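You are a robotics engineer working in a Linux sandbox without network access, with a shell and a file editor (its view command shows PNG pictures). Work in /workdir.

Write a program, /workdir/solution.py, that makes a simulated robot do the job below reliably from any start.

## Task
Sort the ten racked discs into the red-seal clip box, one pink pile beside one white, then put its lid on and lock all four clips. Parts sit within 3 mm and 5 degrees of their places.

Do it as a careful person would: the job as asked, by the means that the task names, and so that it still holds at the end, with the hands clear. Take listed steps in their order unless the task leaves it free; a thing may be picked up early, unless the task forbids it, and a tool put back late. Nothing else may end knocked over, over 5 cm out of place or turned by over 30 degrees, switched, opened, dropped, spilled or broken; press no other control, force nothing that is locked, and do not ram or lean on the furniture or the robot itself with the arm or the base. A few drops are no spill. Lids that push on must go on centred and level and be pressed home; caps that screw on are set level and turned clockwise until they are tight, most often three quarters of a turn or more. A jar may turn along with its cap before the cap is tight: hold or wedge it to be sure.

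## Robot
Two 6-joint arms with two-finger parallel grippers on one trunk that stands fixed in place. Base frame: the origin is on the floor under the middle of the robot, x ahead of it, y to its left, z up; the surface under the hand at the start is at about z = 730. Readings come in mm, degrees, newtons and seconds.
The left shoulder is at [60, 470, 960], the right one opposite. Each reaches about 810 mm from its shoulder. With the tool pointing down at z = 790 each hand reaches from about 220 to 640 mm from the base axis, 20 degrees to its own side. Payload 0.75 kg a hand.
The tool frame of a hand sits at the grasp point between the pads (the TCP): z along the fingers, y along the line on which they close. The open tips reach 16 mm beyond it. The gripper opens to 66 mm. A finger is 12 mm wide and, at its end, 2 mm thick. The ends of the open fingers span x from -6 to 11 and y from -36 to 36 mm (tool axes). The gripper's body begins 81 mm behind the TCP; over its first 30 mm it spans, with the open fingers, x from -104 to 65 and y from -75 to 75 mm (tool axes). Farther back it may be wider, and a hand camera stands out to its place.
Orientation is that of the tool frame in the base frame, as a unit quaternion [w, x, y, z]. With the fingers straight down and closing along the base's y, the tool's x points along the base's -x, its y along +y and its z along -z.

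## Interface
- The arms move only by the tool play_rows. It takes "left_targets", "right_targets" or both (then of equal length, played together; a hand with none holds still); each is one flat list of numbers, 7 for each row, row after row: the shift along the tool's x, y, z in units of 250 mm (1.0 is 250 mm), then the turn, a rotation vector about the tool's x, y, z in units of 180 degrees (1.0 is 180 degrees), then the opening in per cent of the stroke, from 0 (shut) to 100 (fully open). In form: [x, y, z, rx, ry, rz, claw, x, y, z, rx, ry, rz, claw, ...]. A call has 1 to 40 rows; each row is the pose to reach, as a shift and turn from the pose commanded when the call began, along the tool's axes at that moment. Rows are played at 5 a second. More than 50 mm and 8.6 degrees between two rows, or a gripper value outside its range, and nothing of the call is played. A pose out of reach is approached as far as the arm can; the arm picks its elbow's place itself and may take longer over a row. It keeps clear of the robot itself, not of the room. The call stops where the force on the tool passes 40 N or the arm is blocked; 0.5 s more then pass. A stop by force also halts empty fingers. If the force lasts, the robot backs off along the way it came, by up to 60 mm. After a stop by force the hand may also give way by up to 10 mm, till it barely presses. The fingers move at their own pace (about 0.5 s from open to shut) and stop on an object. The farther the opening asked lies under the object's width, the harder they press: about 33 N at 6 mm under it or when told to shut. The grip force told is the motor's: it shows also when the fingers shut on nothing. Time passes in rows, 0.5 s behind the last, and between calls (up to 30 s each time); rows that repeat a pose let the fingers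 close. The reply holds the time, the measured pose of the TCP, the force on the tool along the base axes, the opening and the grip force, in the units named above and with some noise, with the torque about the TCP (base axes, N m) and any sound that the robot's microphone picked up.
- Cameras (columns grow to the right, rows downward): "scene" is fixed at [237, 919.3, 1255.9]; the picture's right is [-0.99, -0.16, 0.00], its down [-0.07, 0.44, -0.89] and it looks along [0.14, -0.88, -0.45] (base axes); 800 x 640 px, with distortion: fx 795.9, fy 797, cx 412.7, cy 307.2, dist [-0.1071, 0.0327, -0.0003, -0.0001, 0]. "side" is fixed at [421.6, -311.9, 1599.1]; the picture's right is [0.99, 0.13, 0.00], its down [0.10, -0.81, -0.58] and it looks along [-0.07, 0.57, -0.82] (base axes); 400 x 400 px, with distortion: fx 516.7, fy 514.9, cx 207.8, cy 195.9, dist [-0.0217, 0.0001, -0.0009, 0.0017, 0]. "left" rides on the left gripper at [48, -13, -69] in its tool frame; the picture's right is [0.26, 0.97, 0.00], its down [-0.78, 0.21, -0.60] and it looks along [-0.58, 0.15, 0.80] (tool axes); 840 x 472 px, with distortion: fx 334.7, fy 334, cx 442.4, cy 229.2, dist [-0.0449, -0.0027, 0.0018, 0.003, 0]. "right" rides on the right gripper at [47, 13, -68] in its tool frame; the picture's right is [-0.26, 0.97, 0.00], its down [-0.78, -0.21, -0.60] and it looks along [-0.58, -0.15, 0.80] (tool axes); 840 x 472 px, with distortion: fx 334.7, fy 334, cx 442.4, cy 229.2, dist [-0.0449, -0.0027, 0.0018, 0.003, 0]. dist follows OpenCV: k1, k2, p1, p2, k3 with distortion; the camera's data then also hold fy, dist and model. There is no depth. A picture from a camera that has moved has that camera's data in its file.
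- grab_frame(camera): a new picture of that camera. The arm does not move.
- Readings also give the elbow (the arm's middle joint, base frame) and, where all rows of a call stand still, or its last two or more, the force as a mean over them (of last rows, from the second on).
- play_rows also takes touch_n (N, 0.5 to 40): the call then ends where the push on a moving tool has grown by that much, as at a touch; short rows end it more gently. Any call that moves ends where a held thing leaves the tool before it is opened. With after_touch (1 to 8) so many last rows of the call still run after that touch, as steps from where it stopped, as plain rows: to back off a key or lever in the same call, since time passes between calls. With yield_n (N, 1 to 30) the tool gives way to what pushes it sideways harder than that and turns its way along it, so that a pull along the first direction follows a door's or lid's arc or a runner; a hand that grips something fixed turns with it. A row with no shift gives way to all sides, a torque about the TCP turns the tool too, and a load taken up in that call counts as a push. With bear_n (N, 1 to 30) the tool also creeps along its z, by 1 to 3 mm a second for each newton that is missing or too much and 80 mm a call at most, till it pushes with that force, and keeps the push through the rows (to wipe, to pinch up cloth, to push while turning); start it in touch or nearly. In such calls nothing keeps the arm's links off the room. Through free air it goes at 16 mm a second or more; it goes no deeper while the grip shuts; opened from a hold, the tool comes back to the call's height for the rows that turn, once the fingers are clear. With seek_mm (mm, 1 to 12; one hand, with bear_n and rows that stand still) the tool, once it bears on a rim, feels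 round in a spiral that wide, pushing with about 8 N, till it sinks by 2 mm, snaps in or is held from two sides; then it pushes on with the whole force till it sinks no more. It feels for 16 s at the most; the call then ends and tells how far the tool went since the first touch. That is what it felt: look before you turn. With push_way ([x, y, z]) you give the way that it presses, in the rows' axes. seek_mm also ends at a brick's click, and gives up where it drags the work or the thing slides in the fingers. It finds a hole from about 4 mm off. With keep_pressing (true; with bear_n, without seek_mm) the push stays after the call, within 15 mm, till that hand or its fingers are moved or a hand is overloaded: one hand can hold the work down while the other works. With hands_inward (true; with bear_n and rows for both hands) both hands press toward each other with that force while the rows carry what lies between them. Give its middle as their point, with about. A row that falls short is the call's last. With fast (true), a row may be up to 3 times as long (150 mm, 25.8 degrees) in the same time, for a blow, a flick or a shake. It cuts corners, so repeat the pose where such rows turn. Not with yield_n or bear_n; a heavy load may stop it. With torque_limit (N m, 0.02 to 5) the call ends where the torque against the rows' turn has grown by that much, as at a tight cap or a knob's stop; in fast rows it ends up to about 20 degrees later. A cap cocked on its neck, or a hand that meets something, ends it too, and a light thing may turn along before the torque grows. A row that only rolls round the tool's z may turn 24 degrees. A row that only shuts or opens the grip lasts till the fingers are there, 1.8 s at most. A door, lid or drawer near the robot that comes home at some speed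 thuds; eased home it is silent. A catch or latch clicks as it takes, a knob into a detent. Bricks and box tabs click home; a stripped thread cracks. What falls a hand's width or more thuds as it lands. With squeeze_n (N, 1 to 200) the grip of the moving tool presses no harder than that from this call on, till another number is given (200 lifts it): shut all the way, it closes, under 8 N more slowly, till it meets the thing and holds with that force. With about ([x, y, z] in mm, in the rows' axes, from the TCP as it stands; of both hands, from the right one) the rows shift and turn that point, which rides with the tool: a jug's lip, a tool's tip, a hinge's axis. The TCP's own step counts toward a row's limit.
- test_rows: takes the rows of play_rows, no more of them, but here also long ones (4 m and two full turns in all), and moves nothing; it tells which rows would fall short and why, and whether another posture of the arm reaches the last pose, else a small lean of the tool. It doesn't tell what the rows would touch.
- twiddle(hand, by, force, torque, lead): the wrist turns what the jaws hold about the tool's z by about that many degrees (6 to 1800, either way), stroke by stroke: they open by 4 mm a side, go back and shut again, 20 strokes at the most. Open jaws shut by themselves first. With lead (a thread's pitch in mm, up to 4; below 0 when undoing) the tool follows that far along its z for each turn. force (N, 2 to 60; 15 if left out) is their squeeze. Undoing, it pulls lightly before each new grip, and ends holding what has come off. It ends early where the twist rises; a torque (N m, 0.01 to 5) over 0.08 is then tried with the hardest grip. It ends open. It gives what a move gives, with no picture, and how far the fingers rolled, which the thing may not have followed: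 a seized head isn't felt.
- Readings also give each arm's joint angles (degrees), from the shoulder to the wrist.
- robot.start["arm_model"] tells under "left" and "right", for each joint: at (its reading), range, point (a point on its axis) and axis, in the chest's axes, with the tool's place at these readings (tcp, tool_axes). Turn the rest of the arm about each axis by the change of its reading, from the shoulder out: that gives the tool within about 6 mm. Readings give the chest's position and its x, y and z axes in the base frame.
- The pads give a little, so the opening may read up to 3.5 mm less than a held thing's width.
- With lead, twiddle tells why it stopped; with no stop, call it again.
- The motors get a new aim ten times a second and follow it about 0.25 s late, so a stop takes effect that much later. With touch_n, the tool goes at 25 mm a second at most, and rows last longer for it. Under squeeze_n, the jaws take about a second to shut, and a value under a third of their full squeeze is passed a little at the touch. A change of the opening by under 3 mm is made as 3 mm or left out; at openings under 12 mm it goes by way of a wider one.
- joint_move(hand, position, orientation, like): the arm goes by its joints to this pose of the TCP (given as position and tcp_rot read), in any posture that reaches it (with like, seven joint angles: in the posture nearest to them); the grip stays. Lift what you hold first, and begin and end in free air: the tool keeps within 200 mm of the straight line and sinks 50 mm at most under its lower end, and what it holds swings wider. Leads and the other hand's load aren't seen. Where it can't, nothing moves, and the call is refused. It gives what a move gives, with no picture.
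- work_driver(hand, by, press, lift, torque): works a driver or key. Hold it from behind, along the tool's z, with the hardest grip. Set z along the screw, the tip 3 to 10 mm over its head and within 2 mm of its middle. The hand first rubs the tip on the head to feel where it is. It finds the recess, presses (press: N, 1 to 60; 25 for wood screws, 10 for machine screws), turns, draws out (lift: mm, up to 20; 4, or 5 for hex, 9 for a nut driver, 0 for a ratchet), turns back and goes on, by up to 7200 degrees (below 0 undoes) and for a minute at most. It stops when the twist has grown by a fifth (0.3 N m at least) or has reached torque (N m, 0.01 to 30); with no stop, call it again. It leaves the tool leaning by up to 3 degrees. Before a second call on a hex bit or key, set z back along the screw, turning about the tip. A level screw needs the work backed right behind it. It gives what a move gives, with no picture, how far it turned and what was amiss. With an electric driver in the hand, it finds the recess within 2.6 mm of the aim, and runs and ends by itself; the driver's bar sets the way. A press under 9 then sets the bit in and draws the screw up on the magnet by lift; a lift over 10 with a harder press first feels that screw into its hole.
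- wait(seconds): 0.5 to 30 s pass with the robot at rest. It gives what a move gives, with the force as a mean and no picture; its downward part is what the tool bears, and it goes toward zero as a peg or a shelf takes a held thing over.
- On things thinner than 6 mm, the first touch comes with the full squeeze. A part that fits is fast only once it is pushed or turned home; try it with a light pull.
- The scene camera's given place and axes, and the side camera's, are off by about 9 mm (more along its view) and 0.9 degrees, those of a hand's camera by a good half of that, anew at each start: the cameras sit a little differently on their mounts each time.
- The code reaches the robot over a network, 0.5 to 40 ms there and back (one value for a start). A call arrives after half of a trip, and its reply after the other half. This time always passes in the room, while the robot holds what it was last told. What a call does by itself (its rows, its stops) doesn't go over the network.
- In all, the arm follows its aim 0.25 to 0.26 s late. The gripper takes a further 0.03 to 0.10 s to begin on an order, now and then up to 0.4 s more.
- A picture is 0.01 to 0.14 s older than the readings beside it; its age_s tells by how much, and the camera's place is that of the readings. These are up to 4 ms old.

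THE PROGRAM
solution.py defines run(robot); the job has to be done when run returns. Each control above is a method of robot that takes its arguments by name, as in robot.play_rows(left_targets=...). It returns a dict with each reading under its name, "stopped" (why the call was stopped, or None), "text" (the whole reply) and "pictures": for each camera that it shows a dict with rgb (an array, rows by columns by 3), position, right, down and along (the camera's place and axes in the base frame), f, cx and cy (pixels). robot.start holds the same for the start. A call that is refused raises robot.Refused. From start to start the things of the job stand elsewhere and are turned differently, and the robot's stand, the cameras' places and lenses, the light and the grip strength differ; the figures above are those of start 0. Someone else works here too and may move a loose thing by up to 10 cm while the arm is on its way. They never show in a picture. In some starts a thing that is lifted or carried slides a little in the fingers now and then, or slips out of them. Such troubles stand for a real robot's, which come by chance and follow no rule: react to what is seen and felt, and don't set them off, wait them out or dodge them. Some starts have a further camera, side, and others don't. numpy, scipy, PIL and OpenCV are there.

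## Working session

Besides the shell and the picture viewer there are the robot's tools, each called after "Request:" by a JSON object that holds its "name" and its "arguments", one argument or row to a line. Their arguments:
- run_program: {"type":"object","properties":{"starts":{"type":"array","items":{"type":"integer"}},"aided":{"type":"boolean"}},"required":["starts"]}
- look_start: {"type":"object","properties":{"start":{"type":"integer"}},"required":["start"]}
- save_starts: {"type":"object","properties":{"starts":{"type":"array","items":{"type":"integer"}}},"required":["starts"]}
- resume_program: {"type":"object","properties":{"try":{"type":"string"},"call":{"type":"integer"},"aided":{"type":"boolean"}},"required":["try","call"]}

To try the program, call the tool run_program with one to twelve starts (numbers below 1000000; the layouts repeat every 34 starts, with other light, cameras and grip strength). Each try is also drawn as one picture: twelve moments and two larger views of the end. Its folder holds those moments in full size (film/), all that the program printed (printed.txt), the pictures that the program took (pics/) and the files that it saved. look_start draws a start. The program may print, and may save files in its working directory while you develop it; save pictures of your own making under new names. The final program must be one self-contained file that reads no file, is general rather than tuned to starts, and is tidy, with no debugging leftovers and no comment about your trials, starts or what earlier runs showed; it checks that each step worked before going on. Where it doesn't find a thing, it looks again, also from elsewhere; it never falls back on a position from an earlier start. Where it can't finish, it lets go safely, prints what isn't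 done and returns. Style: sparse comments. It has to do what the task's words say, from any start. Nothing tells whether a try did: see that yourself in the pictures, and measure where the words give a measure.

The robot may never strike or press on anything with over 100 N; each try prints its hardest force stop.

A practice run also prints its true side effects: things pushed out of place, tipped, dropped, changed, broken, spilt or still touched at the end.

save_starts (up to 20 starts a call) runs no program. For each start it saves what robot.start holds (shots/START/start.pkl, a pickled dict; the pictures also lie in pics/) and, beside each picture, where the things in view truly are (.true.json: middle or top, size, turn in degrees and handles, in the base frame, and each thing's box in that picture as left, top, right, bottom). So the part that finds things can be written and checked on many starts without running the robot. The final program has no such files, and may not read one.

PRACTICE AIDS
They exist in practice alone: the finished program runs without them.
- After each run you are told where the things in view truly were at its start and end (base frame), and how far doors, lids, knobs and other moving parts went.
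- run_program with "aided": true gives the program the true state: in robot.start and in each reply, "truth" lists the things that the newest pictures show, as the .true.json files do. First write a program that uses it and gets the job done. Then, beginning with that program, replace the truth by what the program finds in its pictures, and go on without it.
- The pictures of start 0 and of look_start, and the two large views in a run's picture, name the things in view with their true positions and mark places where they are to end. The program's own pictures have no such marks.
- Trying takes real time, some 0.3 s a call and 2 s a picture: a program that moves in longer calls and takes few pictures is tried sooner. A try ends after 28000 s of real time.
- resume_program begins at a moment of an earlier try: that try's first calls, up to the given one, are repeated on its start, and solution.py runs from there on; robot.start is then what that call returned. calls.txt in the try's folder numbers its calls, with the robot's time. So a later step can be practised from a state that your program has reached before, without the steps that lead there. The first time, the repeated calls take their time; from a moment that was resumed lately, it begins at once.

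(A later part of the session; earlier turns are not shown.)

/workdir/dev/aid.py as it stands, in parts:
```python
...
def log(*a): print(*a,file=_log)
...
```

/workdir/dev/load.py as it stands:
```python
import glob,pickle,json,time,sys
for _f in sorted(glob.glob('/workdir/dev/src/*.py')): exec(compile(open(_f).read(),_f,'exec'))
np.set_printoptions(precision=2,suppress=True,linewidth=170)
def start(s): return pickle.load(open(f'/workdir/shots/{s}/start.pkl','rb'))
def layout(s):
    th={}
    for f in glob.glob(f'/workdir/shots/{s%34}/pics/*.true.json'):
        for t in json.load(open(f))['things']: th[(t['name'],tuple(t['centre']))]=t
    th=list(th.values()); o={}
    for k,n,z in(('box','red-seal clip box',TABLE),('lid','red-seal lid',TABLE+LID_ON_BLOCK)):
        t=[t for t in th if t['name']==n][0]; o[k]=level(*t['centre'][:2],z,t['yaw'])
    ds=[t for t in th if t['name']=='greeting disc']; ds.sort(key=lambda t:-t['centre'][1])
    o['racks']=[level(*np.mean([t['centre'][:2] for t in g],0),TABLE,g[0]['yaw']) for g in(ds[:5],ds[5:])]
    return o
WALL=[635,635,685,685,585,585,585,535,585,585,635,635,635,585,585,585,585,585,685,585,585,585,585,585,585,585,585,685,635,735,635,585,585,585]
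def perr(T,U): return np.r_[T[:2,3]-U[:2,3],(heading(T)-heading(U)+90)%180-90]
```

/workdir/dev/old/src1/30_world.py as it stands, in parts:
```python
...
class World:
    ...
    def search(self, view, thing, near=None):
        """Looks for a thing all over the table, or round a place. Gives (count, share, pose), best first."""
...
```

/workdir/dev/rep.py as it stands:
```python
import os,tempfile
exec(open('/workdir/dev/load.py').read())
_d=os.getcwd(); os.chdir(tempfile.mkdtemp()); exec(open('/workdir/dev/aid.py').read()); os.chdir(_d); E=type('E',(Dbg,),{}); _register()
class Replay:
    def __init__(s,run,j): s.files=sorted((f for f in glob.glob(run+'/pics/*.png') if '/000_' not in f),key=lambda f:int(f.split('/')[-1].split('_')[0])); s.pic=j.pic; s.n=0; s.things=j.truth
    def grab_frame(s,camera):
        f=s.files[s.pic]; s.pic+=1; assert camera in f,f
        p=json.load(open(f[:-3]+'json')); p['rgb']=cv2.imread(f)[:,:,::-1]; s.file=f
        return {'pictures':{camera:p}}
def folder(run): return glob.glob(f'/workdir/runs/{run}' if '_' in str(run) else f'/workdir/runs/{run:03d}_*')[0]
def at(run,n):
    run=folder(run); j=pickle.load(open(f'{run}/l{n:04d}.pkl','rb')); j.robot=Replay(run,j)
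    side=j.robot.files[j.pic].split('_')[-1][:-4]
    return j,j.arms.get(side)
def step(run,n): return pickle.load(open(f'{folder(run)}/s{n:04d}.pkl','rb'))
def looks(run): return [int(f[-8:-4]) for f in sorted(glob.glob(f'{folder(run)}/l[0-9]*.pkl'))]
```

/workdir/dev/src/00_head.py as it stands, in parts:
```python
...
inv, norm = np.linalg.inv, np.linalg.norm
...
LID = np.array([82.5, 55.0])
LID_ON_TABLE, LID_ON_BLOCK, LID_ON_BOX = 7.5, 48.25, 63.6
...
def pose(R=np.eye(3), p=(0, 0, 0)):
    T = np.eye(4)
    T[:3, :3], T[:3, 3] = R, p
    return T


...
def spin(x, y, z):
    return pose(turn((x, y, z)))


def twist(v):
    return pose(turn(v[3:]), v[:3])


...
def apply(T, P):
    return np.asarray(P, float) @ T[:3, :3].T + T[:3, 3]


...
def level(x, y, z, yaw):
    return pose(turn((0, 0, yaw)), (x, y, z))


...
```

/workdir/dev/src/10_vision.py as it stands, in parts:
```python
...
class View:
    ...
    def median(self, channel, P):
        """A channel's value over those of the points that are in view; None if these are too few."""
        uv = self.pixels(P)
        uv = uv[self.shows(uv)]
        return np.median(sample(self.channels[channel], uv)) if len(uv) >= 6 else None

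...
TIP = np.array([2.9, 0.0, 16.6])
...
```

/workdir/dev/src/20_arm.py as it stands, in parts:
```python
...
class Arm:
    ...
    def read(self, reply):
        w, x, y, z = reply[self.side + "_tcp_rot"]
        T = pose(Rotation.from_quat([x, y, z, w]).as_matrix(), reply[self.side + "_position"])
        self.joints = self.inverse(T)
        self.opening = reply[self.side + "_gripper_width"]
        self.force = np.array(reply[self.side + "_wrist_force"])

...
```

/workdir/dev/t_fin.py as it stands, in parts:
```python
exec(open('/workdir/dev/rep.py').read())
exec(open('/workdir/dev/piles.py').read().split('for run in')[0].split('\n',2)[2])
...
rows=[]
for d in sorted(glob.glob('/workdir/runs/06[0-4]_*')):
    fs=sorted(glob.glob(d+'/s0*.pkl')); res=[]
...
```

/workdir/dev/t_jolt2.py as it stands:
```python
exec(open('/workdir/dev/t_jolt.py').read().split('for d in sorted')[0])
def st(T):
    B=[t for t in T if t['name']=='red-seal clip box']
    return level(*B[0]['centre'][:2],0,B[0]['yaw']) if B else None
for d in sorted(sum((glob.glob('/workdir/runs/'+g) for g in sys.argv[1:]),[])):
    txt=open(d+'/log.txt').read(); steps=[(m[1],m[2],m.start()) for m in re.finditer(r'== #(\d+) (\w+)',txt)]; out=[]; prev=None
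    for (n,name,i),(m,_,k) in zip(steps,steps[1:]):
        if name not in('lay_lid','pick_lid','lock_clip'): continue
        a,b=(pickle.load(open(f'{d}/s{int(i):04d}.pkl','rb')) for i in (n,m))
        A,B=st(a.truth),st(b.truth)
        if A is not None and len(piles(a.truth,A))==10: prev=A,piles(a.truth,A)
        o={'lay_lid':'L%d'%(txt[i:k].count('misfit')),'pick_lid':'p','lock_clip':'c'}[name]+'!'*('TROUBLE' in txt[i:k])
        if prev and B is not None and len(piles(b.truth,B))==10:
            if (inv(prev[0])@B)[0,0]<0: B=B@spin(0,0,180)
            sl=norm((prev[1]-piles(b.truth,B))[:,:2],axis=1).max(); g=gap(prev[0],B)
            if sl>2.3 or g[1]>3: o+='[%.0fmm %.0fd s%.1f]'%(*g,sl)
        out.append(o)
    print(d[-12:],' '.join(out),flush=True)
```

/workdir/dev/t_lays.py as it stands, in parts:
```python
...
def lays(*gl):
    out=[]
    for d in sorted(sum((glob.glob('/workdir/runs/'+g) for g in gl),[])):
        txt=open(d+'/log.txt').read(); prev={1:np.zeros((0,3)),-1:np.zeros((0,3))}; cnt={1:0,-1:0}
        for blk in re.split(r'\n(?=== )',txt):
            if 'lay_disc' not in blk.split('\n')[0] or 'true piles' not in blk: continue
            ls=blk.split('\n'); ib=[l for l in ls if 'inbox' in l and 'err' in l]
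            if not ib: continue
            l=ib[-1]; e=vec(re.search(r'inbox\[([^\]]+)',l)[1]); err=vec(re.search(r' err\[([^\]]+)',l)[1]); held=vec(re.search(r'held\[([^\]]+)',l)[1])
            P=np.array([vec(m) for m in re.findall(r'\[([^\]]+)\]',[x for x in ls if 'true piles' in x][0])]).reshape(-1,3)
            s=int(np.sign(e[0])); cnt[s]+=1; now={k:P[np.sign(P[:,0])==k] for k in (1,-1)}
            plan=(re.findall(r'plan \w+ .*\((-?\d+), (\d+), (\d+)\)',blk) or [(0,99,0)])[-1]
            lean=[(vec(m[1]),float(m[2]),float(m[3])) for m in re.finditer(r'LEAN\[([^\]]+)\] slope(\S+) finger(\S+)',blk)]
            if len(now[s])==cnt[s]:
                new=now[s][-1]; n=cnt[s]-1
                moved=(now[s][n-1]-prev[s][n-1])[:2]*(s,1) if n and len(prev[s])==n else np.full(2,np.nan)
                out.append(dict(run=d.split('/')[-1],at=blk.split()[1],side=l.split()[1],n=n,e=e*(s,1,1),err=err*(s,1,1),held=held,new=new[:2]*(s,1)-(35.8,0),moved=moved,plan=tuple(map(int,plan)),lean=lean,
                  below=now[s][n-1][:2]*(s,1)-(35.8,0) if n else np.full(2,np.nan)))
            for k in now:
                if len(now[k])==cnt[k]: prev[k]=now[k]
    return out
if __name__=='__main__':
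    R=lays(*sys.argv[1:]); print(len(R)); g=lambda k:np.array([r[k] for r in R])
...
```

```bash
cd /workdir; cat dev/src/10_vision.py
```

```text
# ------------------------------------------------------------------ vision

SOFTNESS = {"light": 0.4, "red": 1.2, "wood": 1.0, "any": 0.4}


class View:
    """A picture with its lens, the channels that show the things, and a mask."""

    def __init__(self, name, picture):
        self.name = name
        self.focal = np.array([picture["f"], picture.get("fy", picture["f"])])
        self.centre = np.array([picture["cx"], picture["cy"]])
        self.dist = np.array(picture.get("dist", np.zeros(5)), float)
        axes = np.array([picture["right"], picture["down"], picture["along"]]).T
        self.given = pose(Rotation.from_matrix(axes).as_matrix(), picture["position"])
        self.pose = self.given
        self.rgb = cv2.GaussianBlur(np.asarray(picture["rgb"], np.float32), (0, 0), 0.8)
        r, g, b = cv2.split(self.rgb)
        total = r + g + b + 30
        light = np.log(total)
        red = 2 * (r - g - np.maximum(g - b, 0)) / total
        wood = 3 * (g - b) / total
        self.channels = {"light": light, "red": red, "wood": wood,
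                         "any": cv2.merge([0.7 * light, red, wood])}
        self.floor = {name: 0.012 + 2.5 * grain(self.channels[name]) for name in ("light", "red", "wood")}
        self.floor["any"] = 1.2 * self.floor["light"]
        self.clear = np.zeros(light.shape, np.uint8)
        self.clear[4:-4, 4:-4] = 1

    def project(self, P):
        """Pixels of points given in the camera's frame."""
        z = np.maximum(P[..., 2], 1)
        x, y = P[..., 0] / z, P[..., 1] / z
        r = np.minimum(x * x + y * y, 2.6)
        k1, k2, p1, p2, k3 = self.dist
        g = 1 + r * (k1 + r * (k2 + r * k3))
        uv = np.stack([x * g + 2 * p1 * x * y + p2 * (r + 2 * x * x),
                       y * g + p1 * (r + 2 * y * y) + 2 * p2 * x * y], -1)
        return np.where(P[..., 2:] > 5, uv * self.focal + self.centre, -1000)

    def pixels(self, P):
        return self.project(apply(inv(self.pose), P))

    def shows(self, uv):
        return sample(self.clear, uv, cv2.INTER_NEAREST, cv2.BORDER_CONSTANT) > 0

    def median(self, channel, P):
        """A channel's value over those of the points that are in view; None if these are too few."""
        uv = self.pixels(P)
        uv = uv[self.shows(uv)]
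        return np.median(sample(self.channels[channel], uv)) if len(uv) >= 6 else None

    def breadth(self, disc):
        """How many pixels wide the face of a disc at this pose appears."""
        eye = self.pose[:3, 3] - disc[:3, 3]
        return 2 * DISC_R * self.focal[0] * abs(eye @ disc[:3, 1]) / (eye @ eye)

    def hide(self, P, margin=3):
        """Masks the convex hull of points given in the camera's frame."""
        P = P[P[:, 2] > 5]
        if len(P) > 2:
            hull = cv2.convexHull(np.clip(self.project(P), -4000, 4000).astype(np.int32))
            cv2.fillConvexPoly(self.clear, hull, 0)
            cv2.polylines(self.clear, [hull], True, 0, 2 * margin + 1)


def grain(image):
    image = cv2.blur(image, (1, 4))
    return 1.48 * float(np.median(abs(image[::3, 2:] - image[::3, :-2])))


def sample(image, uv, how=cv2.INTER_LINEAR, border=cv2.BORDER_REPLICATE):
    grid = uv.reshape(-1, uv.shape[-2], 2).astype(np.float32)
    out = cv2.remap(image, grid, None, how, borderMode=border)
    return out.reshape(uv.shape[:-1] + image.shape[2:])


class Edges:
    """Points on an outline, with tangents and directions to the brighter side."""

    def __init__(self, channel, points, tangents, inward):
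        self.channel = channel
        self.points, self.tangents, self.inward = points, tangents, inward

    def only(self, keep):
        return Edges(self.channel, self.points[keep], self.tangents[keep], self.inward[keep])

    def moved(self, T):
        R = T[:3, :3].T
        return Edges(self.channel, apply(T, self.points), self.tangents @ R, self.inward @ R)


class Match:
    """Edge strength across an outline, as seen with the thing at T in the camera's frame."""

    def __init__(self, view, edges, T, reach):
        seen = edges.moved(T)
        uv = view.project(seen.points)
        along = unit(view.project(seen.points + 0.1 * seen.tangents) - uv)
        normal = along[:, ::-1] * (-1, 1)
        normal *= np.sign(((view.project(seen.points + 0.1 * seen.inward) - uv) * normal).sum(1))[:, None]
        self.visible = view.shows(uv)
        scale = view.focal[0] / max(np.median(seen.points[:, 2]), 60)
        reach = max(reach, round(1.2 * scale))
        self.offsets = np.arange(-reach, reach + 0.1, 0.5)
        k = int(np.clip(round(2 * SOFTNESS[edges.channel] * scale), 2, 5))
        line = uv[:, None] + np.arange(-2 * reach - k, 2 * reach + k + 1)[:, None] * normal[:, None] / 2
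        profile = sum(sample(view.channels[edges.channel], line + t * along[:, None])
                      for t in (-1.5, 0, 1.5)) / 3
        step = (profile[:, 2 * k:] - profile[:, :-2 * k]) / view.floor[edges.channel]
        self.strength = (norm(step, axis=2) if step.ndim == 3 else step) * view.shows(line[:, k:-k])
        slope = np.stack([((view.project(seen.points + 0.01 * e) - uv) * normal).sum(1) / 0.01
                          for e in np.eye(3)], 1)
        own = slope @ T[:3, :3]
        self.by_camera = -np.c_[slope, np.radians(np.cross(seen.points, slope))]
        self.by_thing = np.c_[own, np.radians(np.cross(edges.points, own))]

        a, b, c = self.strength[:, :-2], self.strength[:, 1:-1], self.strength[:, 2:]
        peaks = np.where((b >= a) & (b >= c) & (b > 1), b * np.exp(-0.5 * (self.offsets[1:-1] / reach) ** 2), 0)
        i = peaks.argmax(1)
        a, b, c = (v[np.arange(len(i)), i] for v in (a, b, c))
        self.error = self.offsets[i + 1] + 0.5 * np.clip(0.5 * (a - c) / np.minimum(a - 2 * b + c, -1e-6), -1, 1)
        self.found = self.visible & peaks.any(1)
        self.weight = self.found * np.clip(b / 2.5, 0, 1) / (1 + (3 * self.error / reach) ** 2) ** 2
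        self.good = self.found & (abs(self.error) < max(0.7 + 0.25 * k, 0.9 * scale))
        self.side = np.rint(np.arctan2(edges.tangents[:, 1], edges.tangents[:, 0]) / (np.pi / 2)) % 4
        self.normal = normal

    def weakest(self, groups):
        """The least share of good points among the groups that are well in view."""
        parts = [self.good[self.visible & (groups == group)] for group in set(groups)]
        return min((part.mean() for part in parts if len(part) >= 10), default=1.0)


def settle(matches, prior, start=None, spread=0.0):
    """Fits a state with covariance prior to the edges that matches(state, reach) yields.

    matches gives (Match, Jacobian) pairs. Returns the state, its covariance and the last pairs.
    """
    n = len(prior)
    state = np.zeros(n) if start is None else start
    root = np.linalg.cholesky(prior + 1e-9 * np.eye(n))
    for reach in (6, 4, 3, 2, 2) if spread < 6 else (9, 6, 4, 3, 2, 2):
        pairs = matches(state, reach)
        J = np.vstack([j for _, j in pairs]) @ root
        w = np.concatenate([m.weight for m, _ in pairs])
        e = np.concatenate([m.error for m, _ in pairs])
        white = np.linalg.solve(root, state)
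        cover = inv(np.eye(n) + J.T @ (J * w[:, None]))
        state = state + root @ cover @ (J.T @ (w * e) - white)
    return state, root @ cover @ root.T, matches(state, 2)


def gamble(matches, prior, state, most=60):
    """Draws states from the prior and homes in on the one whose edges lie best on the picture's."""
    root = np.linalg.cholesky(prior + 1e-9 * np.eye(len(prior)))
    pairs = matches(state, 2)
    J = np.vstack([j[m.visible] for m, j in pairs]) @ root
    if len(J) < 8:
        return state, 0.0
    _, size, axes = np.linalg.svd(J / np.sqrt(len(J)), full_matrices=False)
    spread = norm(size)
    if spread < 1.2:
        return state, spread
    reach = int(min(most, 4 * spread + 3))
    pairs = matches(state, reach)
    merit = np.clip(np.vstack([m.strength[m.visible] for m, _ in pairs]) / 3, 0, 1)
    thin = slice(None, None, max(1, len(J) // 200))
    merit, J = merit[thin], J[thin]
    axes, size = axes[size > 0.4], size[size > 0.4]
    J, home = J @ axes.T, axes @ np.linalg.solve(root, state)
    rows = np.arange(len(J))
    best, width = np.zeros((1, len(axes))), 1.3 * size
    for blur in (9, 5, 3, 1.5, 0.7):
        blur = min(blur, spread / 2)
        wide = maximum_filter1d(merit, int(2 * blur) * 2 + 1, axis=1)
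        wide = np.pad(wide - wide.mean(1, keepdims=True), ((0, 0), (1, 1)))
        draws = best[RNG.integers(len(best), size=4000 if spread > 6 else 800)]
        draws = np.vstack([best, draws + RNG.normal(size=draws.shape) * width / size])
        index = np.clip(np.rint(2 * (draws @ J.T + reach)) + 1, 0, wide.shape[1] - 1).astype(int)
        score = wide[rows, index].sum(1) - 0.5 * ((draws + home) ** 2).sum(1)
        best, width = draws[np.argsort(-score)[:25]], np.minimum(size, 0.6 * blur)
    return state + root @ axes.T @ best[0], spread


def agreement(pairs):
    """The share of the visible outline that lies on edges, and how many of its points do."""
    good = sum(int(m.good.sum()) for m, _ in pairs)
    return good / max(1, sum(int(m.visible.sum()) for m, _ in pairs)), good


# ---------------------------------------------------------------- outlines

def ring(hx, hy, radius):
    points, normals = [], []
    for k in range(4):
        a, b = (hx, hy) if k % 2 == 0 else (hy, hx)
        R = turn((0, 0, 90 * k))
        for t in np.linspace(-1, 1, 14 if k % 2 == 0 else 20):
            points.append(R @ (a, t * (b - radius - 2), 0))
            normals.append(R[:, 0])
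        for t in (22.5, 45, 67.5):
            d = turn((0, 0, t))[:, 0]
            points.append(R @ ((a - radius, b - radius, 0) + radius * d))
            normals.append(R @ d)
    return np.array(points), np.array(normals)


def band(channel, outer, inner):
    """Outline of a bright band; each border is half length, half width, radius, top, bottom."""
    borders = [(*ring(*size[:3]), size[3], size[4], sign) for size, sign in ((outer, 1), (inner, -1))]

    def outline(eye):
        parts = []
        for P, N, top, bottom, sign in borders:
            height = np.where(((eye - P) * N).sum(1) * sign > 0, bottom, top)
            parts.append((P + height[:, None] * Z, np.cross(Z, N), -sign * N))
        return Edges(channel, *map(np.vstack, zip(*parts)))
    return outline


def disc_outline(eye):
    """A disc lies in the xz plane of its frame."""
    out = circle(1, 60)
    P = DISC_R * out
    face = np.sign(eye[1]) * np.where(((eye - P) * out).sum(1) > 0, -1, 1)
    return Edges("any", P + face[:, None] * DISC_T / 2 * Y, np.cross(Y, out), -out)


def rack_outline(eye):
    parts = []
    for k in range(4):
        a, b = RACK[:2] if k % 2 == 0 else RACK[1::-1]
        out, along, _ = turn((0, 0, 90 * k)).T
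        near = eye @ out > a
        t = np.linspace(-0.92, 0.92, 32 if k % 2 == 0 else 20)[:, None]
        parts.append((a * out + t * b * along + (0 if near else RACK[2]) * Z,
                      0 * t + along, 0 * t + (Z if near else -out)))
    return Edges("wood", *map(np.vstack, zip(*parts)))


OUTLINES = {"box": band("light", (79.5, 52.0, 12.2, 58.3, 56.5), (74.4, 46.9, 9.4, 60.4, 55.0)),
            "lid": band("red", (79.8, 52.4, 13.2, 0, 0), (73.4, 46.2, 9.2, 0.1, -0.2)),
            "disc": disc_outline, "rack": rack_outline}


def crossing(T, axis, eye, P):
    """Where the sight lines from P to the eye cross a plane of the frame T, if they do."""
    eye, P = apply(inv(T), eye), apply(inv(T), P)
    t = P[:, axis] / (P[:, axis] - eye[axis] + 1e-9)
    between = (t > 0) & (t < 1) & (abs(P[:, axis]) > 3)
    return np.where(between[:, None], P + t[:, None] * (eye - P), 1e4)


def behind_disc(T, eye, P):
    return norm(crossing(T, 1, eye, P), axis=1) < DISC_R + 2


def behind_lid(T, eye, P):
    hit = abs(crossing(T, 2, eye, P)[:, :2])
    return ((hit < LID + 3).all(1) | (hit < (HINGE[0] + FLAP_LENGTH + 2, FLAP_HALF[0] + 2)).all(1)
            | (hit < (FLAP_HALF[1] + 2, HINGE[1] + FLAP_LENGTH + 2)).all(1))


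# Three straight edges of the finger on the tool's +y side, with the jaws shut.
FINGER_LINES = (((8.06, 3.07, 14.83), (15.14, 18.25, -20.21), 14, (-0.7, -0.7, -0.3)),
                ((6.0, 0.04, 16.83), (0.0, 0.17, 16.75), 5, (0, 1, -0.3)),
                ((-3.71, 0.54, 11.86), (-23.95, 6.14, -44.22), 22, (0.6, 1, 0)))
FINGER_HULLS = (np.array([(x, y, z) for x in (-2.5, 8.5) for y, z in ((-0.5, 17.5), (2.5, 17.5))]
                         + [(x, y, -21) for x in (-17, 16) for y in (3, 19)]),
                np.array([(x, y, z) for y in (4, 28) for x, z in
                          ((15, -21), (25, -33), (30, -44), (29, -54), (24, -62), (-30, -60), (-26, -46))]
                         + [(-17, 3, -21), (-17, 19, -21), (16, 3, -21), (16, 19, -21)], float))
TIP = np.array([2.9, 0.0, 16.6])


def finger_outline(opening):
    parts = []
    for (a, b, n, inward), sign in itertools.product(FINGER_LINES, (1, -1)):
        t, mirror = np.linspace(0, 1, n)[:, None], np.array([1, sign, 1])
        way = np.subtract(b, a)
        parts.append(((a + t * way + opening / 2 * Y) * mirror, 0 * t + unit(way) * mirror,
                      0 * t - np.multiply(inward, mirror)))
    return Edges("any", *map(np.vstack, zip(*parts)))


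def fit_mount(shots, mount):
    """The hand camera's true pose on the tool, from (view, opening) pairs that show the fingers."""
    across, along = np.arange(-13, 13.1, 1.0), np.arange(-26, 26.1, 2.0)
    moves = np.stack(np.meshgrid(across, across, along), -1).reshape(-1, 3)
    score = 0
    for view, opening in shots:
        edges = finger_outline(opening)
        normal = Match(view, edges, inv(mount), 2).normal
        uv = view.project(apply(inv(mount), edges.points) - moves[:, None])
        light = cv2.GaussianBlur(view.channels["light"], (0, 0), 1.5)
        # A finger's face may shine nearly as bright as the wall, so beyond a true edge the picture has to be plain.
        inside, outside, beyond = (sample(light, uv + k * normal) for k in (-4, 4, 16))
        score += (np.clip(outside - inside, -0.15, 0.15) - np.minimum(abs(beyond - outside), 0.15)).mean(1)

    def matches(state, reach):
        found = [Match(v, finger_outline(o), inv(mount @ twist(state)), reach) for v, o in shots]
        return [(m, m.by_camera) for m in found]

    prior = np.diag(np.square([5, 5, 9, 0.5, 0.5, 0.5])) * 4
    state, _, pairs = settle(matches, prior, np.r_[moves[score.argmax()], 0, 0, 0])
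    return mount @ twist(state), agreement(pairs)[0]
```

```bash
cd /workdir; cat > dev/t_lean.py <<'E'
exec(open('/workdir/dev/rep.py').read())
import re
def vec(s): return np.array([float(x) for x in s.split()])
items=[]
for d in sorted(glob.glob('/workdir/runs/06[0-4]_*')):
    for l in open(d+'/log.txt'):
        m=re.search(r'#(\d+) .*LEAN\[([^\]]+)\] slope(\S+) finger(\S+) true(.*)',l)
        if not m: continue
        tr=re.findall(r'\[([^\]]+)\]T(\d+)',m[5])
        items.append(dict(run=d.split('/')[-1],n=int(m[1]),est=vec(m[2]),slope=float(m[3]),finger=float(m[4]),true=vec(tr[0][0]) if len(tr)==1 else None,tilt=min(int(tr[0][1]),180-int(tr[0][1])) if len(tr)==1 else None,line=l.strip()))
if __name__=='__main__':
    ok=[i for i in items if i['true'] is not None]
    print(len(items),len(ok))
    e=np.array([i['est']-i['true'] for i in ok]); print(e.mean(0),e.std(0))
    keys=[(i['run'],np.sign(i['est'][0])) for i in ok]
    r=np.array([e[k,1]-np.median([e[j,1] for j in range(len(ok)) if keys[j]==keys[k]]) for k in range(len(ok))])
    print('resid',r.std().round(2))
    for i,x,ee in zip(ok,r,e):
        if abs(x)>1.5 or abs(ee[1])>2.2: print(i['run'],i['line'][:8],re.sub(r'E\w+\[[^\]]*\]','',i['line'].split(']',1)[1]))
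    print('no truth',sum(i['true'] is None for i in items))
E
python3 dev/t_lean.py
```

```text
581 533
[-0.  -0.3 -0.5] [0.7 0.7 0.8]
resid 0.59
060_start109 #310 l t  r0:41/50 box:30/47 lid:28/28 disc:32/44 P:26/28 W:13/15   L slope11 finger-1.9 true[36.2 -2.9 15. ]T166
060_start96 #263 r t  r0:23/40 box:37/46 lid:50/63 disc:45/45 P:17/30   L slope6 finger-0.9 true[36.2 -1.  13. ]T174
062_start126 #222 l t  box:36/41 disc:40/45 P:12/12  L slope6 finger1.9 true[33.8  0.7 15. ]T11
063_start132 #195 l t  r0:27/29 !box:10/16 disc:32/36 P:22/22 W:18/19 L slope9 finger0.5 true[36.9 -0.3 13. ]T13
063_start132 #197 l t  r0:27/27 !box:10/17 disc:32/34 P:12/12 W:15/16 L slope9 finger4.3 true[36.1  0.9 13. ]T12
063_start147 #287 r t  r0:16/16 box:36/39 disc:33/42 P:25/28 !W:5/12  L slope13 finger-0.3 true[-37.2   0.8  15. ]T16
063_start147 #289 r t  r0:16/16 box:40/42 disc:34/44 P:23/29 !W:4/13  L slope14 finger1.8 true[-37.2   0.8  16. ]T17
063_start87 #225 r t  !r0:6/18 !box:13/20 disc:36/40 P:12/13 W:30/30 L slope10 finger-0.5 true[36.7 -3.6 13. ]T12
064_start104 #478 l t  r1:69/76 box:41/43 lid:18/18 disc:40/45 P:29/29 !W:14/30   L slope12 finger-0.7 true[-36.5   1.   16. ]T15
064_start113 #101 l t  !r1:11/32 !box:11/18 disc:37/37 W:22/22 L slope11 finger3.5 true[-36.7   1.7  11. ]T11
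064_start113 #440 r t  r0:26/39 box:62/70 lid:77/78 disc:45/45 P:27/27 W:24/28   L slope10 finger-5.0 true[36.2 -0.4 15. ]T171
064_start134 #362 l t  !box:15/21 lid:26/26 disc:31/35 P:23/23 W:21/23  L slope13 finger4.3 true[-36.9  -0.3  12. ]T10
064_start134 #364 l t  !r1:9/10 !box:13/19 lid:27/27 disc:28/34 P:25/25 W:16/20  L slope12 finger-0.2 true[-36.4  -2.3  11. ]T8
no truth 48
```

```bash
cd /workdir; python3 dev/t_jolt2.py '06[0-4]_*' 2>&1 | cut -c1-110
```

```text
060_start102 p L1 c c c c
060_start103 p L5 c c[23mm 4d s8.6] c c
060_start105 p L3 c c c c
060_start107 p L5[6mm 2d s2.4] c c c c[4mm 0d s2.8]
060_start108 p L1 c c c c
060_start109 p L1 c c c c
060_start110 p L3[12mm 0d s4.1] c c c c
060_start111 p L0! L0! L0! L3 c c c c
060_start113 
060_start114 p L5! p L5 c[6mm 5d s8.1] c c c
060_start115 p L5! p L1 c c c c
/060_start96 p L1 c c c c
061_start108 
062_start108 p L5! p! p L1 c c c c
062_start111 p L1 c c[11mm 8d s8.3] c c[7mm 4d s5.6]
062_start113 
062_start116 p L5![4mm 1d s2.8] p L3 c c c c
062_start118 p L1 c c c c
062_start119 p L3 c c c c
062_start120 p L1 c c c c[4mm 0d s4.1]
062_start122 p L1 c c c c
062_start123 p L1 c c c c
062_start124 p L3 c c c c
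062_start126 p L3 c c c c
062_start127 p L1[3mm 1d s2.6] c c c c
063_start109 p L1[4mm 2d s3.5] c c c c[8mm 4d s3.1]
063_start113 p L3 c[8mm 4d s8.9] c c c
063_start128 p L5! p[2mm 2d s3.6] L3 c c c c
063_start129 p L3[6mm 3d s1.1] c c c c
063_start132 p L5[4mm 6d s1.9] c c c c
063_start134 p L1[1mm 1d s3.4] c c c c c
063_start147 p L5[23mm 28d s9.4] c[2mm 0d s4.2] c c c
/063_start87 p L5! p L1 c c c c c
064_start104 p L3 c c c c
064_start113 p L1 c c c c
064_start131 p! p L3 c c c[4mm 1d s2.7] c
064_start134 p L3[2mm 2d s3.5] c c c c
064_start150 p L5 c[3mm 3d s2.6] c c c[4mm 2d s3.4]
064_start151 p L5 c c c c
```

```bash
cd /workdir; cat dev/src/40_plan.py; grep -A22 "lay_lid" runs/064_start131/log.txt | cut -c1-220 | head -40
```

```text
# ---------------------------------------------------------------- planning

class Solid:
    """A convex part that rides with the tool, and the extra room it should be given."""

    def __init__(self, points, room):
        hull = ConvexHull(points)
        self.points, self.room = hull.points[hull.vertices], room
        self.planes = np.unique(hull.equations.round(4), axis=0)

    def distance(self, P):
        return (P @ self.planes[:, :3].T + self.planes[:, 3]).max(1).min()


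FINGER = [Solid(FINGER_HULLS[0], 0), Solid(np.vstack([FINGER_HULLS[1], grid((-28, 24), (2, 30), (-81,))]), 1)]
PALM = [Solid(grid((-22, 22), (-75, 75), (-111, -81)), 6),
        Solid(grid((-38, 38), (-36, 36), (-235, -111)), 6),
        Solid(np.vstack([grid((-125, -90), (-23, 23), (-150, -93)), grid((-20,), (-23, 23), (-150, -110))]), 6),
        Solid(grid((20, 68), (-30, 30), (-100, -62)), 4)]
LID_SHAPE = np.vstack([grid((-1, 1), (-1, 1), (-7.5, 3)) * (*half, 1) for half in
                       (LID, (HINGE[0] + FLAP_LENGTH, FLAP_HALF[0]), (FLAP_HALF[1], HINGE[1] + FLAP_LENGTH))])
DISC_SHAPE = np.vstack([circle(DISC_R, 12) + Y, circle(DISC_R, 12) - Y])


def border(hx, hy, z, step):
    xs, ys = (np.linspace(-h, h, int(2 * h / step) + 2) for h in (hx, hy))
    return np.vstack([grid(xs, (-hy, hy), (z,)), grid((-hx, hx), ys, (z,))])


CLOUDS = {"rack": np.vstack([border(RACK[0] - d, RACK[1], RACK[2], 9) for d in (0, 20)]),
          "box": np.vstack([border(79, 51.5, 60, 5), border(74.4, 46.9, 60, 4), border(73.8, 46.3, 42, 9)]),
          "lid": np.vstack([border(*LID, 3, 7), border(HINGE[0] + FLAP_LENGTH, FLAP_HALF[0] - 8, 3, 9),
                            border(FLAP_HALF[1] - 10, HINGE[1] + FLAP_LENGTH, 3, 9)]),
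          "block": border(*BLOCK, 7),
          "turret": np.vstack([apply(up(z) @ spin(90, 0, 0), circle(r, 40))
                               for z, r in ((-120, 100), *((z, 78) for z in range(-105, 61, 15)))]),
          "disc": np.vstack([circle(DISC_R, 40), circle(22, 14)])}


class Room:
    """What a hand must keep clear of, as the world stands now."""

    def __init__(self, world, skip=(), held=None, pressing=False):
        # The robot keeps its commands clear of its base, and a command that presses lies well below the hand.
        self.bench_top = BENCH_TOP + PRESSED * pressing
        clouds = [grid((BENCH_EDGE,), np.arange(-500, 600, 10), (self.bench_top,))]
        clouds += [arm.shoulder + CLOUDS["turret"] for arm in world.arms.values()]
        clouds += [apply(t.pose, CLOUDS[t.kind]) for t in world.loose
                   if t.local is not None and not isinstance(t.parent, Arm) and t not in skip]
        clouds += [apply(T, CLOUDS["disc"]) for disc, T in world.standing()
                   if disc is not world.current or not isinstance(world.disc.parent, Arm)]
        if world.block_pose is not None:
            clouds.append(apply(world.block_pose, CLOUDS["block"]))
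        self.points, self.to_wall = np.vstack(clouds), -inv(world.wall.pose)[0]
        racks = [rack.pose[1, 3] for rack in world.racks if rack.local is not None]
        self.sides = np.add(sorted(racks) if len(racks) == 2 else (-200, 370), (-100, 100))
        self.load = []
        if held is not None:
            self.load = [Solid(apply(held.local, LID_SHAPE if held.kind == "lid" else DISC_SHAPE), 0)]

    def clearance(self, T, opening):
        P = apply(inv(T), self.points)
        P = np.vstack([P[norm(P - (0, 0, -60), axis=1) < 230], (0, 0, 999)])
        least = np.inf
        for solids, sign, out in ((PALM + self.load, 1, 0), (FINGER, 1, opening / 2), (FINGER, -1, opening / 2)):
            mirror = np.array([1, sign, 1])
            for solid in solids:
                x, y, z = apply(T, (solid.points + out * Y) * mirror).T
                # Cords and fittings may hang on the wall to either side of the work.
                fittings = np.minimum(abs(y - np.clip(y, *self.sides)), 40)
                wall = self.to_wall[0] * x + self.to_wall[1] * y + self.to_wall[3] - fittings
                fixed = np.min([z - TABLE, wall, np.maximum(x - BENCH_EDGE, z - self.bench_top)])
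                least = min(least, min(fixed, solid.distance(P * mirror - out * Y)) - solid.room)
        return least


def crowded(world, thing):
    """Whether a rack, or the lid with the box under it, all but touches something else."""
    own = apply(thing.pose, CLOUDS["box" if thing is world.lid else "rack"])[:, :2]
    others = [apply(t.pose, CLOUDS[t.kind]) for t in world.loose if t is not thing and t.parent is None]
    others = np.vstack([*others, apply(world.block_pose, CLOUDS["block"])])
    return own[:, 0].min() < BENCH_EDGE + 4 or distance_matrix(own, others[:, :2]).min() < 6


def strain(arm, q):
    """How awkward a posture is, and how far it lies from the present one."""
    near_limit = np.maximum(14 - np.minimum(q - JOINT_LOW, JOINT_HIGH - q), 0).sum()
    return 0.5 * near_limit + 0.02 * abs(q[3]) + 0.01 * abs(q[5]) + 0.008 * abs(q - arm.joints).sum()


def choose(arm, room, options, opening, need=2.0, ample=10.0):
    """The best of (cost, poses, plan) options that the arm reaches with room to spare: (cost, plan) or None."""
    ranked = []
    for cost, poses, plan in options:
        postures = []
        for T in poses:
            postures.append(arm.aim(T))
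            if not arm.reaches(postures[-1]):
                break
        else:
            if abs(np.diff(postures, axis=0)).max(initial=0) < 60:
                cost += max(strain(arm, q) for q in postures) + arm.whim * RNG.random()
                ranked.append((cost, poses, plan))
    best = None
    for cost, poses, plan in sorted(ranked, key=lambda option: option[0]):
        if best and cost >= best[0]:
            break
        clearance = np.inf
        for T, width in zip(poses, np.broadcast_to(opening, len(poses))):
            clearance = min(clearance, room.clearance(T, width))
            if clearance < need:
                break
        cost += 10 * max(ample - clearance, 0) / (ample - need)
        if clearance >= need and (best is None or cost < best[0]):
            best = cost, plan
    return best


def joint_path(arm, a, b, step=36.0):
    middle = arm.forward((a + b) / 2)
    length, angle = np.add(gap(arm.forward(a), middle), gap(middle, arm.forward(b)))
    n = int(max(2, np.ceil(length / step), np.ceil(angle / 6.5), np.ceil(abs(b - a).max() / 9)))
    return [a + (b - a) * i / n for i in range(1, n + 1)]


def lifted(arm, T, height, inward):
    """A pose raised by this height, and drawn toward the shoulder by a share of it."""
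    return shift(*height * (Z + inward * unit((arm.shoulder - T[:3, 3]) * (1, 1, 0)))) @ T


def raised(arm, q, height):
    return np.clip(arm.inverse(lifted(arm, arm.forward(q), height, 0.4)), JOINT_LOW, JOINT_HIGH)


def route(arm, room, goal, opening):
    """A path of readings to the goal, as low and direct as leaves room on the way."""
    start = arm.joints
    ends = [room.clearance(arm.true_pose(q), opening) for q in (start, goal)]
    best = None
    for first, last in ((0, 0), (40, 0), (0, 40), (40, 40), (90, 40), (40, 90), (90, 90), (150, 150), (230, 230)):
        stations = [start] + [raised(arm, q, h) for q, h in ((start, first), (goal, last)) if h] + [goal]
        path = [q for a, b in zip(stations, stations[1:]) for q in joint_path(arm, a, b)]
        spare = min(room.clearance(arm.true_pose(q), opening)
                    - min(24, ends[0] - 2 + 2 * (i + 1), ends[1] - 2 + 2 * (len(path) - 1 - i))
                    for i, q in enumerate(path))
        if spare >= 0:
            return path
        if best is None or spare > best[0]:
            best = spare, path
    if best[0] < -14:
        raise Trouble("no clear way for the arm")
    return best[1]


def sighting(R, mount, target, distance, aside):
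    """The tool's pose, turned by R, at which its camera sees the target clear of the fingers."""
    return pose(R, target - R @ (mount[:3, 3] * (1, 0, 1) + distance * unit(np.array([-0.36, aside, 1]))))
== #559 lay_lid t=727 wall=727,100,0.1,s26 
  #561 l t0.1 o15.6 corr[-0.3  0.3 -0.1] r1:16/22 box:70/74 lid:64/68 !P:15/29 W:38/60 Ebox[-6.4  2.6  0.6] Elid[-6.2  3.9 -0.4] heldlid[-15.5  81.9  22.3] tilt[1.  2.1]
  #563 l t0.1 o15.6 corr[ 0.5 -0.3  0.1] !box:10/10 lid:65/68 Elid[-6.8  3.1  0.2] heldlid[-15.6  81.9  22.2] tilt[4.6 6.8]
  #567 l t0.1 o15.6 corr[ 0.1 -0.1  0. ] lid:66/68 Elid[-6.3  3.7  0.1] heldlid[-15.6  81.8  22.1] tilt[4.3 7.1]
  #583 l t0.1 o65.9 corr[-0.3  0.1 -0.3] r1:49/49 lid:138/139 Elid[-6.1  3.   0.1]
  #585 l t0.1 o65.9 corr[-0.  -0.3 -0.1] r0:25/25 r1:104/104 lid:128/133 Elid[-6.   2.8  0.1]
  misfit 3.0 [ 2.1  1.6 65.1  1.4  0.3  0.5] [([416.0, 154.0, 760.0], -91.0, 0), ([417.0, 154.0, 794.0], -91.0, 2)]
  misfit 3.0 [ 2.1  1.6 65.1  1.4  0.3  0.5] [([416.0, 154.0, 760.0], -91.0, 0), ([417.0, 154.0, 794.0], -91.0, 2)]
  #587 l t0.1 o59.7 corr[ 0.  -0.3 -0.1] r0:45/59 r1:24/24 lid:85/86 Elid[-5.9  2.8  0.1]
   #590 play_rows None ['heard: snap']
  #594 l t0.1 o65.9 corr[-0.1 -0.   0.1] r0:70/83 r1:65/65 lid:152/152 Elid[-6.6  2.3  0.1]
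  #596 l t0.1 o65.9 corr[ 0.1  0.2 -0.1] r0:84/104 lid:121/129 Elid[-6.4  2.   0.1]
  misfit 0.8 [ 1.3  1.9 64.1  0.4 -0.1  2.5] [([417.0, 154.0, 760.0], -89.0, 0), ([417.0, 154.0, 792.0], -89.0, 0)]
== #596 lock_clip t=783 wall=727,100,0.1,s26 
  #598 l t0.1 o60.8 corr[-0.2 -0.1 -0.4] r0:46/63 lid:96/96 Elid[-6.4  2.4  0.1]
  #602 l t0.3 o60.8 corr[-0.   0.1 -0.4] !r0:33/64 lid:90/91 Elid[-6.5  2.4  0.1]
   #607 play_rows None ['heard: click']
  #610 l t0.1 o45.2 corr[-0.1  0.2 -0.4] r0:41/55 lid:89/92 Elid[-5.3  2.1  0.1]
== #610 lock_clip t=806 wall=727,99,0.1,s26 
  #612 l t0.1 o61.2 corr[ 0.  -0.4  0. ] r0:71/81 r1:22/29 lid:78/78 Elid[-5.6  2.   0. ]
  #616 l t0.1 o61.2 corr[-0.1  0.1 -0.1] r0:66/76 !r1:11/25 lid:73/74 Elid[-5.6  2.   0.1]
   #621 play_rows None ['heard: click']
  #624 l t0.1 o46.0 corr[ 0.2 -0.1  0.1] r0:66/66 r1:46/59 lid:79/82 Elid[-5.4  2.5 -0.2]
```

```bash
cd /workdir; cat > dev/t_seat.py <<'E'
exec(open('/workdir/dev/rep.py').read())
import re
def vec(s): return np.array([float(x) for x in s.split()])
for d in sorted(sum((glob.glob('/workdir/runs/'+g) for g in sys.argv[1:]),[])):
    txt=open(d+'/log.txt').read()
    for blk in re.split(r'\n(?=== )',txt):
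        if 'lay_lid' not in blk.split('\n')[0] or 'misfit' not in blk: continue
        n=int(re.findall(r'#(\d+) .*heldlid',blk)[-1]); j,arm=at(d.split('/')[-1],n); w=j.world
        c=np.sign(apply(inv(w.box.pose)@arm.pose,TIP)[:2]); out=[]
        ms=list(re.finditer(r'misfit (\S+) \[([^\]]+)\] (.*)',blk)); ms=[m for i,m in enumerate(ms) if i==0 or m[0]!=ms[i-1][0]]
        for m in ms:
            v=vec(m[2]); L=twist(v); T=eval(m[3])
            hs=apply(L,np.array([[1,1,0],[1,-1,0],[-1,1,0],[-1,-1,0]])*(*c*(LID-5)*np.sign(L[0,0]),1))[:,2]-LID_ON_BOX
            o=f'h{hs}'
            if len(T)==2:
                B=level(*T[0][0],T[0][1]); B=B@spin(0,0,180) if B[:,0]@w.box.pose[:,0]<0 else B
                o+=f' off{apply(inv(B),T[1][0])[:2]*c} yaw{((T[1][1]-T[0][1]+90)%180-90)*c[0]*c[1]:.0f} z{T[1][0][2]-792:.0f} T{T[1][2]}'
            out.append(o)
        print(d[-12:],'S' if 'snap' in blk[:ms[0].start()] else '-',' | '.join(out[:1]),len(ms),re.findall(r'heldlid\[[^\]]*\]',blk)[-1][7:])
E
python3 dev/t_seat.py '06[0-4]_*'
```

```text
060_start102 S h[ 0.6  0.4  0.  -0.2] off[-0. -0.] yaw-0 z0 T0 1 [26.8 81.  20.4]
060_start103 - h[1.1 1.1 0.3 0.3] off[-1.   0.2] yaw0 z2 T1 3 [-15.3  82.3  15.2]
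060_start105 - h[-1.8 -1.4  0.4  0.8] off[-0.9  0.4] yaw0 z0 T0 2 [-13.3  82.5  22.3]
060_start107 - h[ 1.1  4.4 -1.   2.3] off[-0.4  2.2] yaw1 z3 T2 3 [-16.8  84.1  23.8]
060_start108 - h[0.3 0.1 0.5 0.3] off[ 0.9 -0.5] yaw-0 z0 T0 1 [21.7 82.5 22.9]
060_start109 S h[-1.  -0.4 -0.2  0.4] off[-0.  0.] yaw0 z0 T0 1 [-16.4  82.5  17.8]
060_start110 - h[-1.3 -0.8  0.6  1.1] off[-0. -0.] yaw-0 z0 T0 2 [-14.4 -83.   23.3]
060_start111 - h[-1.4  1.5  0.3  3.2] off[0.1 1.4] yaw0 z2 T2 2 [-11.7  84.6  22.3]
060_start114 - h[1.9 5.6 0.2 3.9] off[-1.6  4.2] yaw0 z3 T2 3 [-12.5  82.7  14.7]
060_start114 - h[-2.5  1.3  0.3  4.1] off[0.5 4. ] yaw-1 z2 T2 3 [-15.6  81.9  21.3]
060_start115 - h[0.2 2.4 3.6 5.8] off[3.  4.5] yaw1 z3 T2 3 [17.9 83.6 23.2]
060_start115 S h[-0.6 -0.8  0.8  0.6] off[0. 0.] yaw0 z0 T0 1 [-16.2  82.3  23.1]
/060_start96 S h[-0.8 -0.8  0.2  0.2] off[-0.  0.] yaw-0 z0 T0 1 [-14.3 -82.1   6.8]
062_start108 - h[0.5 3.  2.6 5.1] off[2.  3.5] yaw-4 z3 T2 3 [29.6 80.2 20.5]
062_start108 S h[ 0.2  0.4 -0.   0.2] off[-0. -0.] yaw-0 z0 T0 1 [23.5 82.  19.3]
062_start111 S h[-1.2 -0.7  0.5  1. ] off[0.8 0.7] yaw0 z0 T0 1 [-13.6  83.8  21.8]
062_start116 - h[0.2 0.5 3.1 3.4] off[-2.2 -0.4] yaw2 z3 T0 3 [-16.2  82.1  16.5]
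062_start116 - h[0.4 0.1 0.7 0.4] off[1.4 0.2] yaw-0 z0 T0 2 [21.5 82.8 24.2]
062_start118 - h[-0.5 -0.5  0.1  0.1] off[-0.9 -0.3] yaw-0 z0 T0 1 [-18.4 -81.7  18.5]
062_start119 - h[0.5 0.3 0.3 0.1] off[ 1.1 -0.9] yaw-0 z0 T0 2 [22.  82.4 23. ]
062_start120 - h[-0.7 -1.3  0.7  0.1] off[0.9 0.5] yaw0 z0 T0 1 [-15.6  82.5  23.3]
062_start122 - h[ 0.2  0.4 -0.4 -0.2] off[ 0.2 -1. ] yaw-0 z0 T0 1 [32.2 79.8 19.3]
062_start123 S h[-0.6 -1.1  0.7  0.2] off[0. 0.] yaw-0 z0 T0 1 [-21.6 -80.4  16.6]
062_start124 - h[0.  2.6 1.  3.6] off[0.  1.4] yaw-0 z2 T2 2 [24.3 81.5 24.1]
062_start126 - h[-0.9 -0.3  3.1  3.7] off[0.5 0.8] yaw0 z2 T1 2 [-16.   83.2  21.5]
062_start127 S h[-0.5 -0.3  0.3  0.5] off[0. 0.] yaw0 z0 T0 1 [-15.8  82.3  18.4]
063_start109 S h[-1.6 -0.8 -0.2  0.6] off[0. 0.] yaw0 z0 T0 1 [-16.5  82.4  23.2]
063_start113 - h[-0.7 -0.9  3.9  3.7] off[ 2.2 -0. ] yaw1 z2 T1 2 [-14.4 -82.9  21.2]
063_start128 - h[0.3 2.8 3.  5.5] off[1.8 0.9] yaw-1 z3 T2 3 [20.4 83.  21.6]
063_start128 - h[-1.5 -1.5  0.7  0.7] off[-0.9  0.5] yaw0 z0 T0 2 [-13.5  83.   22.2]
063_start129 - h[-1.  -0.7  0.1  0.4] off[-1.   0.2] yaw0 z0 T0 2 [-15.5  82.4  16.6]
063_start132 - h[-1.3  1.3  0.9  3.5] off[-0.5  2.2] yaw0 z2 T2 3 [-17.4  81.6  19.1]
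063_start134 - h[-1.6 -1.3  0.3  0.6] off[-0.2  1. ] yaw0 z0 T0 1 [-13.6  82.5  20. ]
063_start147 - h[-0.2  2.5  0.9  3.6] off[-0.4  0.9] yaw-0 z2 T2 3 [-16.3 -82.3  18.4]
/063_start87 - h[-0.3  2.5  0.3  3.1] off[0.8 2.1] yaw0 z2 T2 3 [-14.4  81.6  14. ]
/063_start87 S h[ 0.4  0.7 -0.1  0.2] off[ 1.  -0.1] yaw-0 z0 T0 1 [21.9 82.4 23.2]
064_start104 - h[-1.4  1.2  1.   3.6] off[0.2 1. ] yaw0 z2 T2 2 [-6.2 84.3 24.7]
064_start113 S h[0.6 0.2 1.4 1. ] off[0. 0.] yaw-0 z0 T0 1 [ -8.7 -84.1  14.3]
064_start131 - h[ 2.3 -0.1  3.1  0.7] off[ 0. -1.] yaw0 z2 T2 2 [-15.6  81.8  22.1]
064_start134 - h[-1.8  1.3  0.1  3.2] off[-0.4  2. ] yaw1 z2 T2 2 [-16.   81.9  19.4]
064_start150 - h[-1.   2.4  2.8  6.2] off[3.2 2.4] yaw0 z3 T2 3 [-14.2  82.8  19.5]
064_start151 - h[-0.1  2.7  0.3  3.1] off[0. 2.] yaw-0 z2 T2 3 [22.5 82.3 23.1]
```

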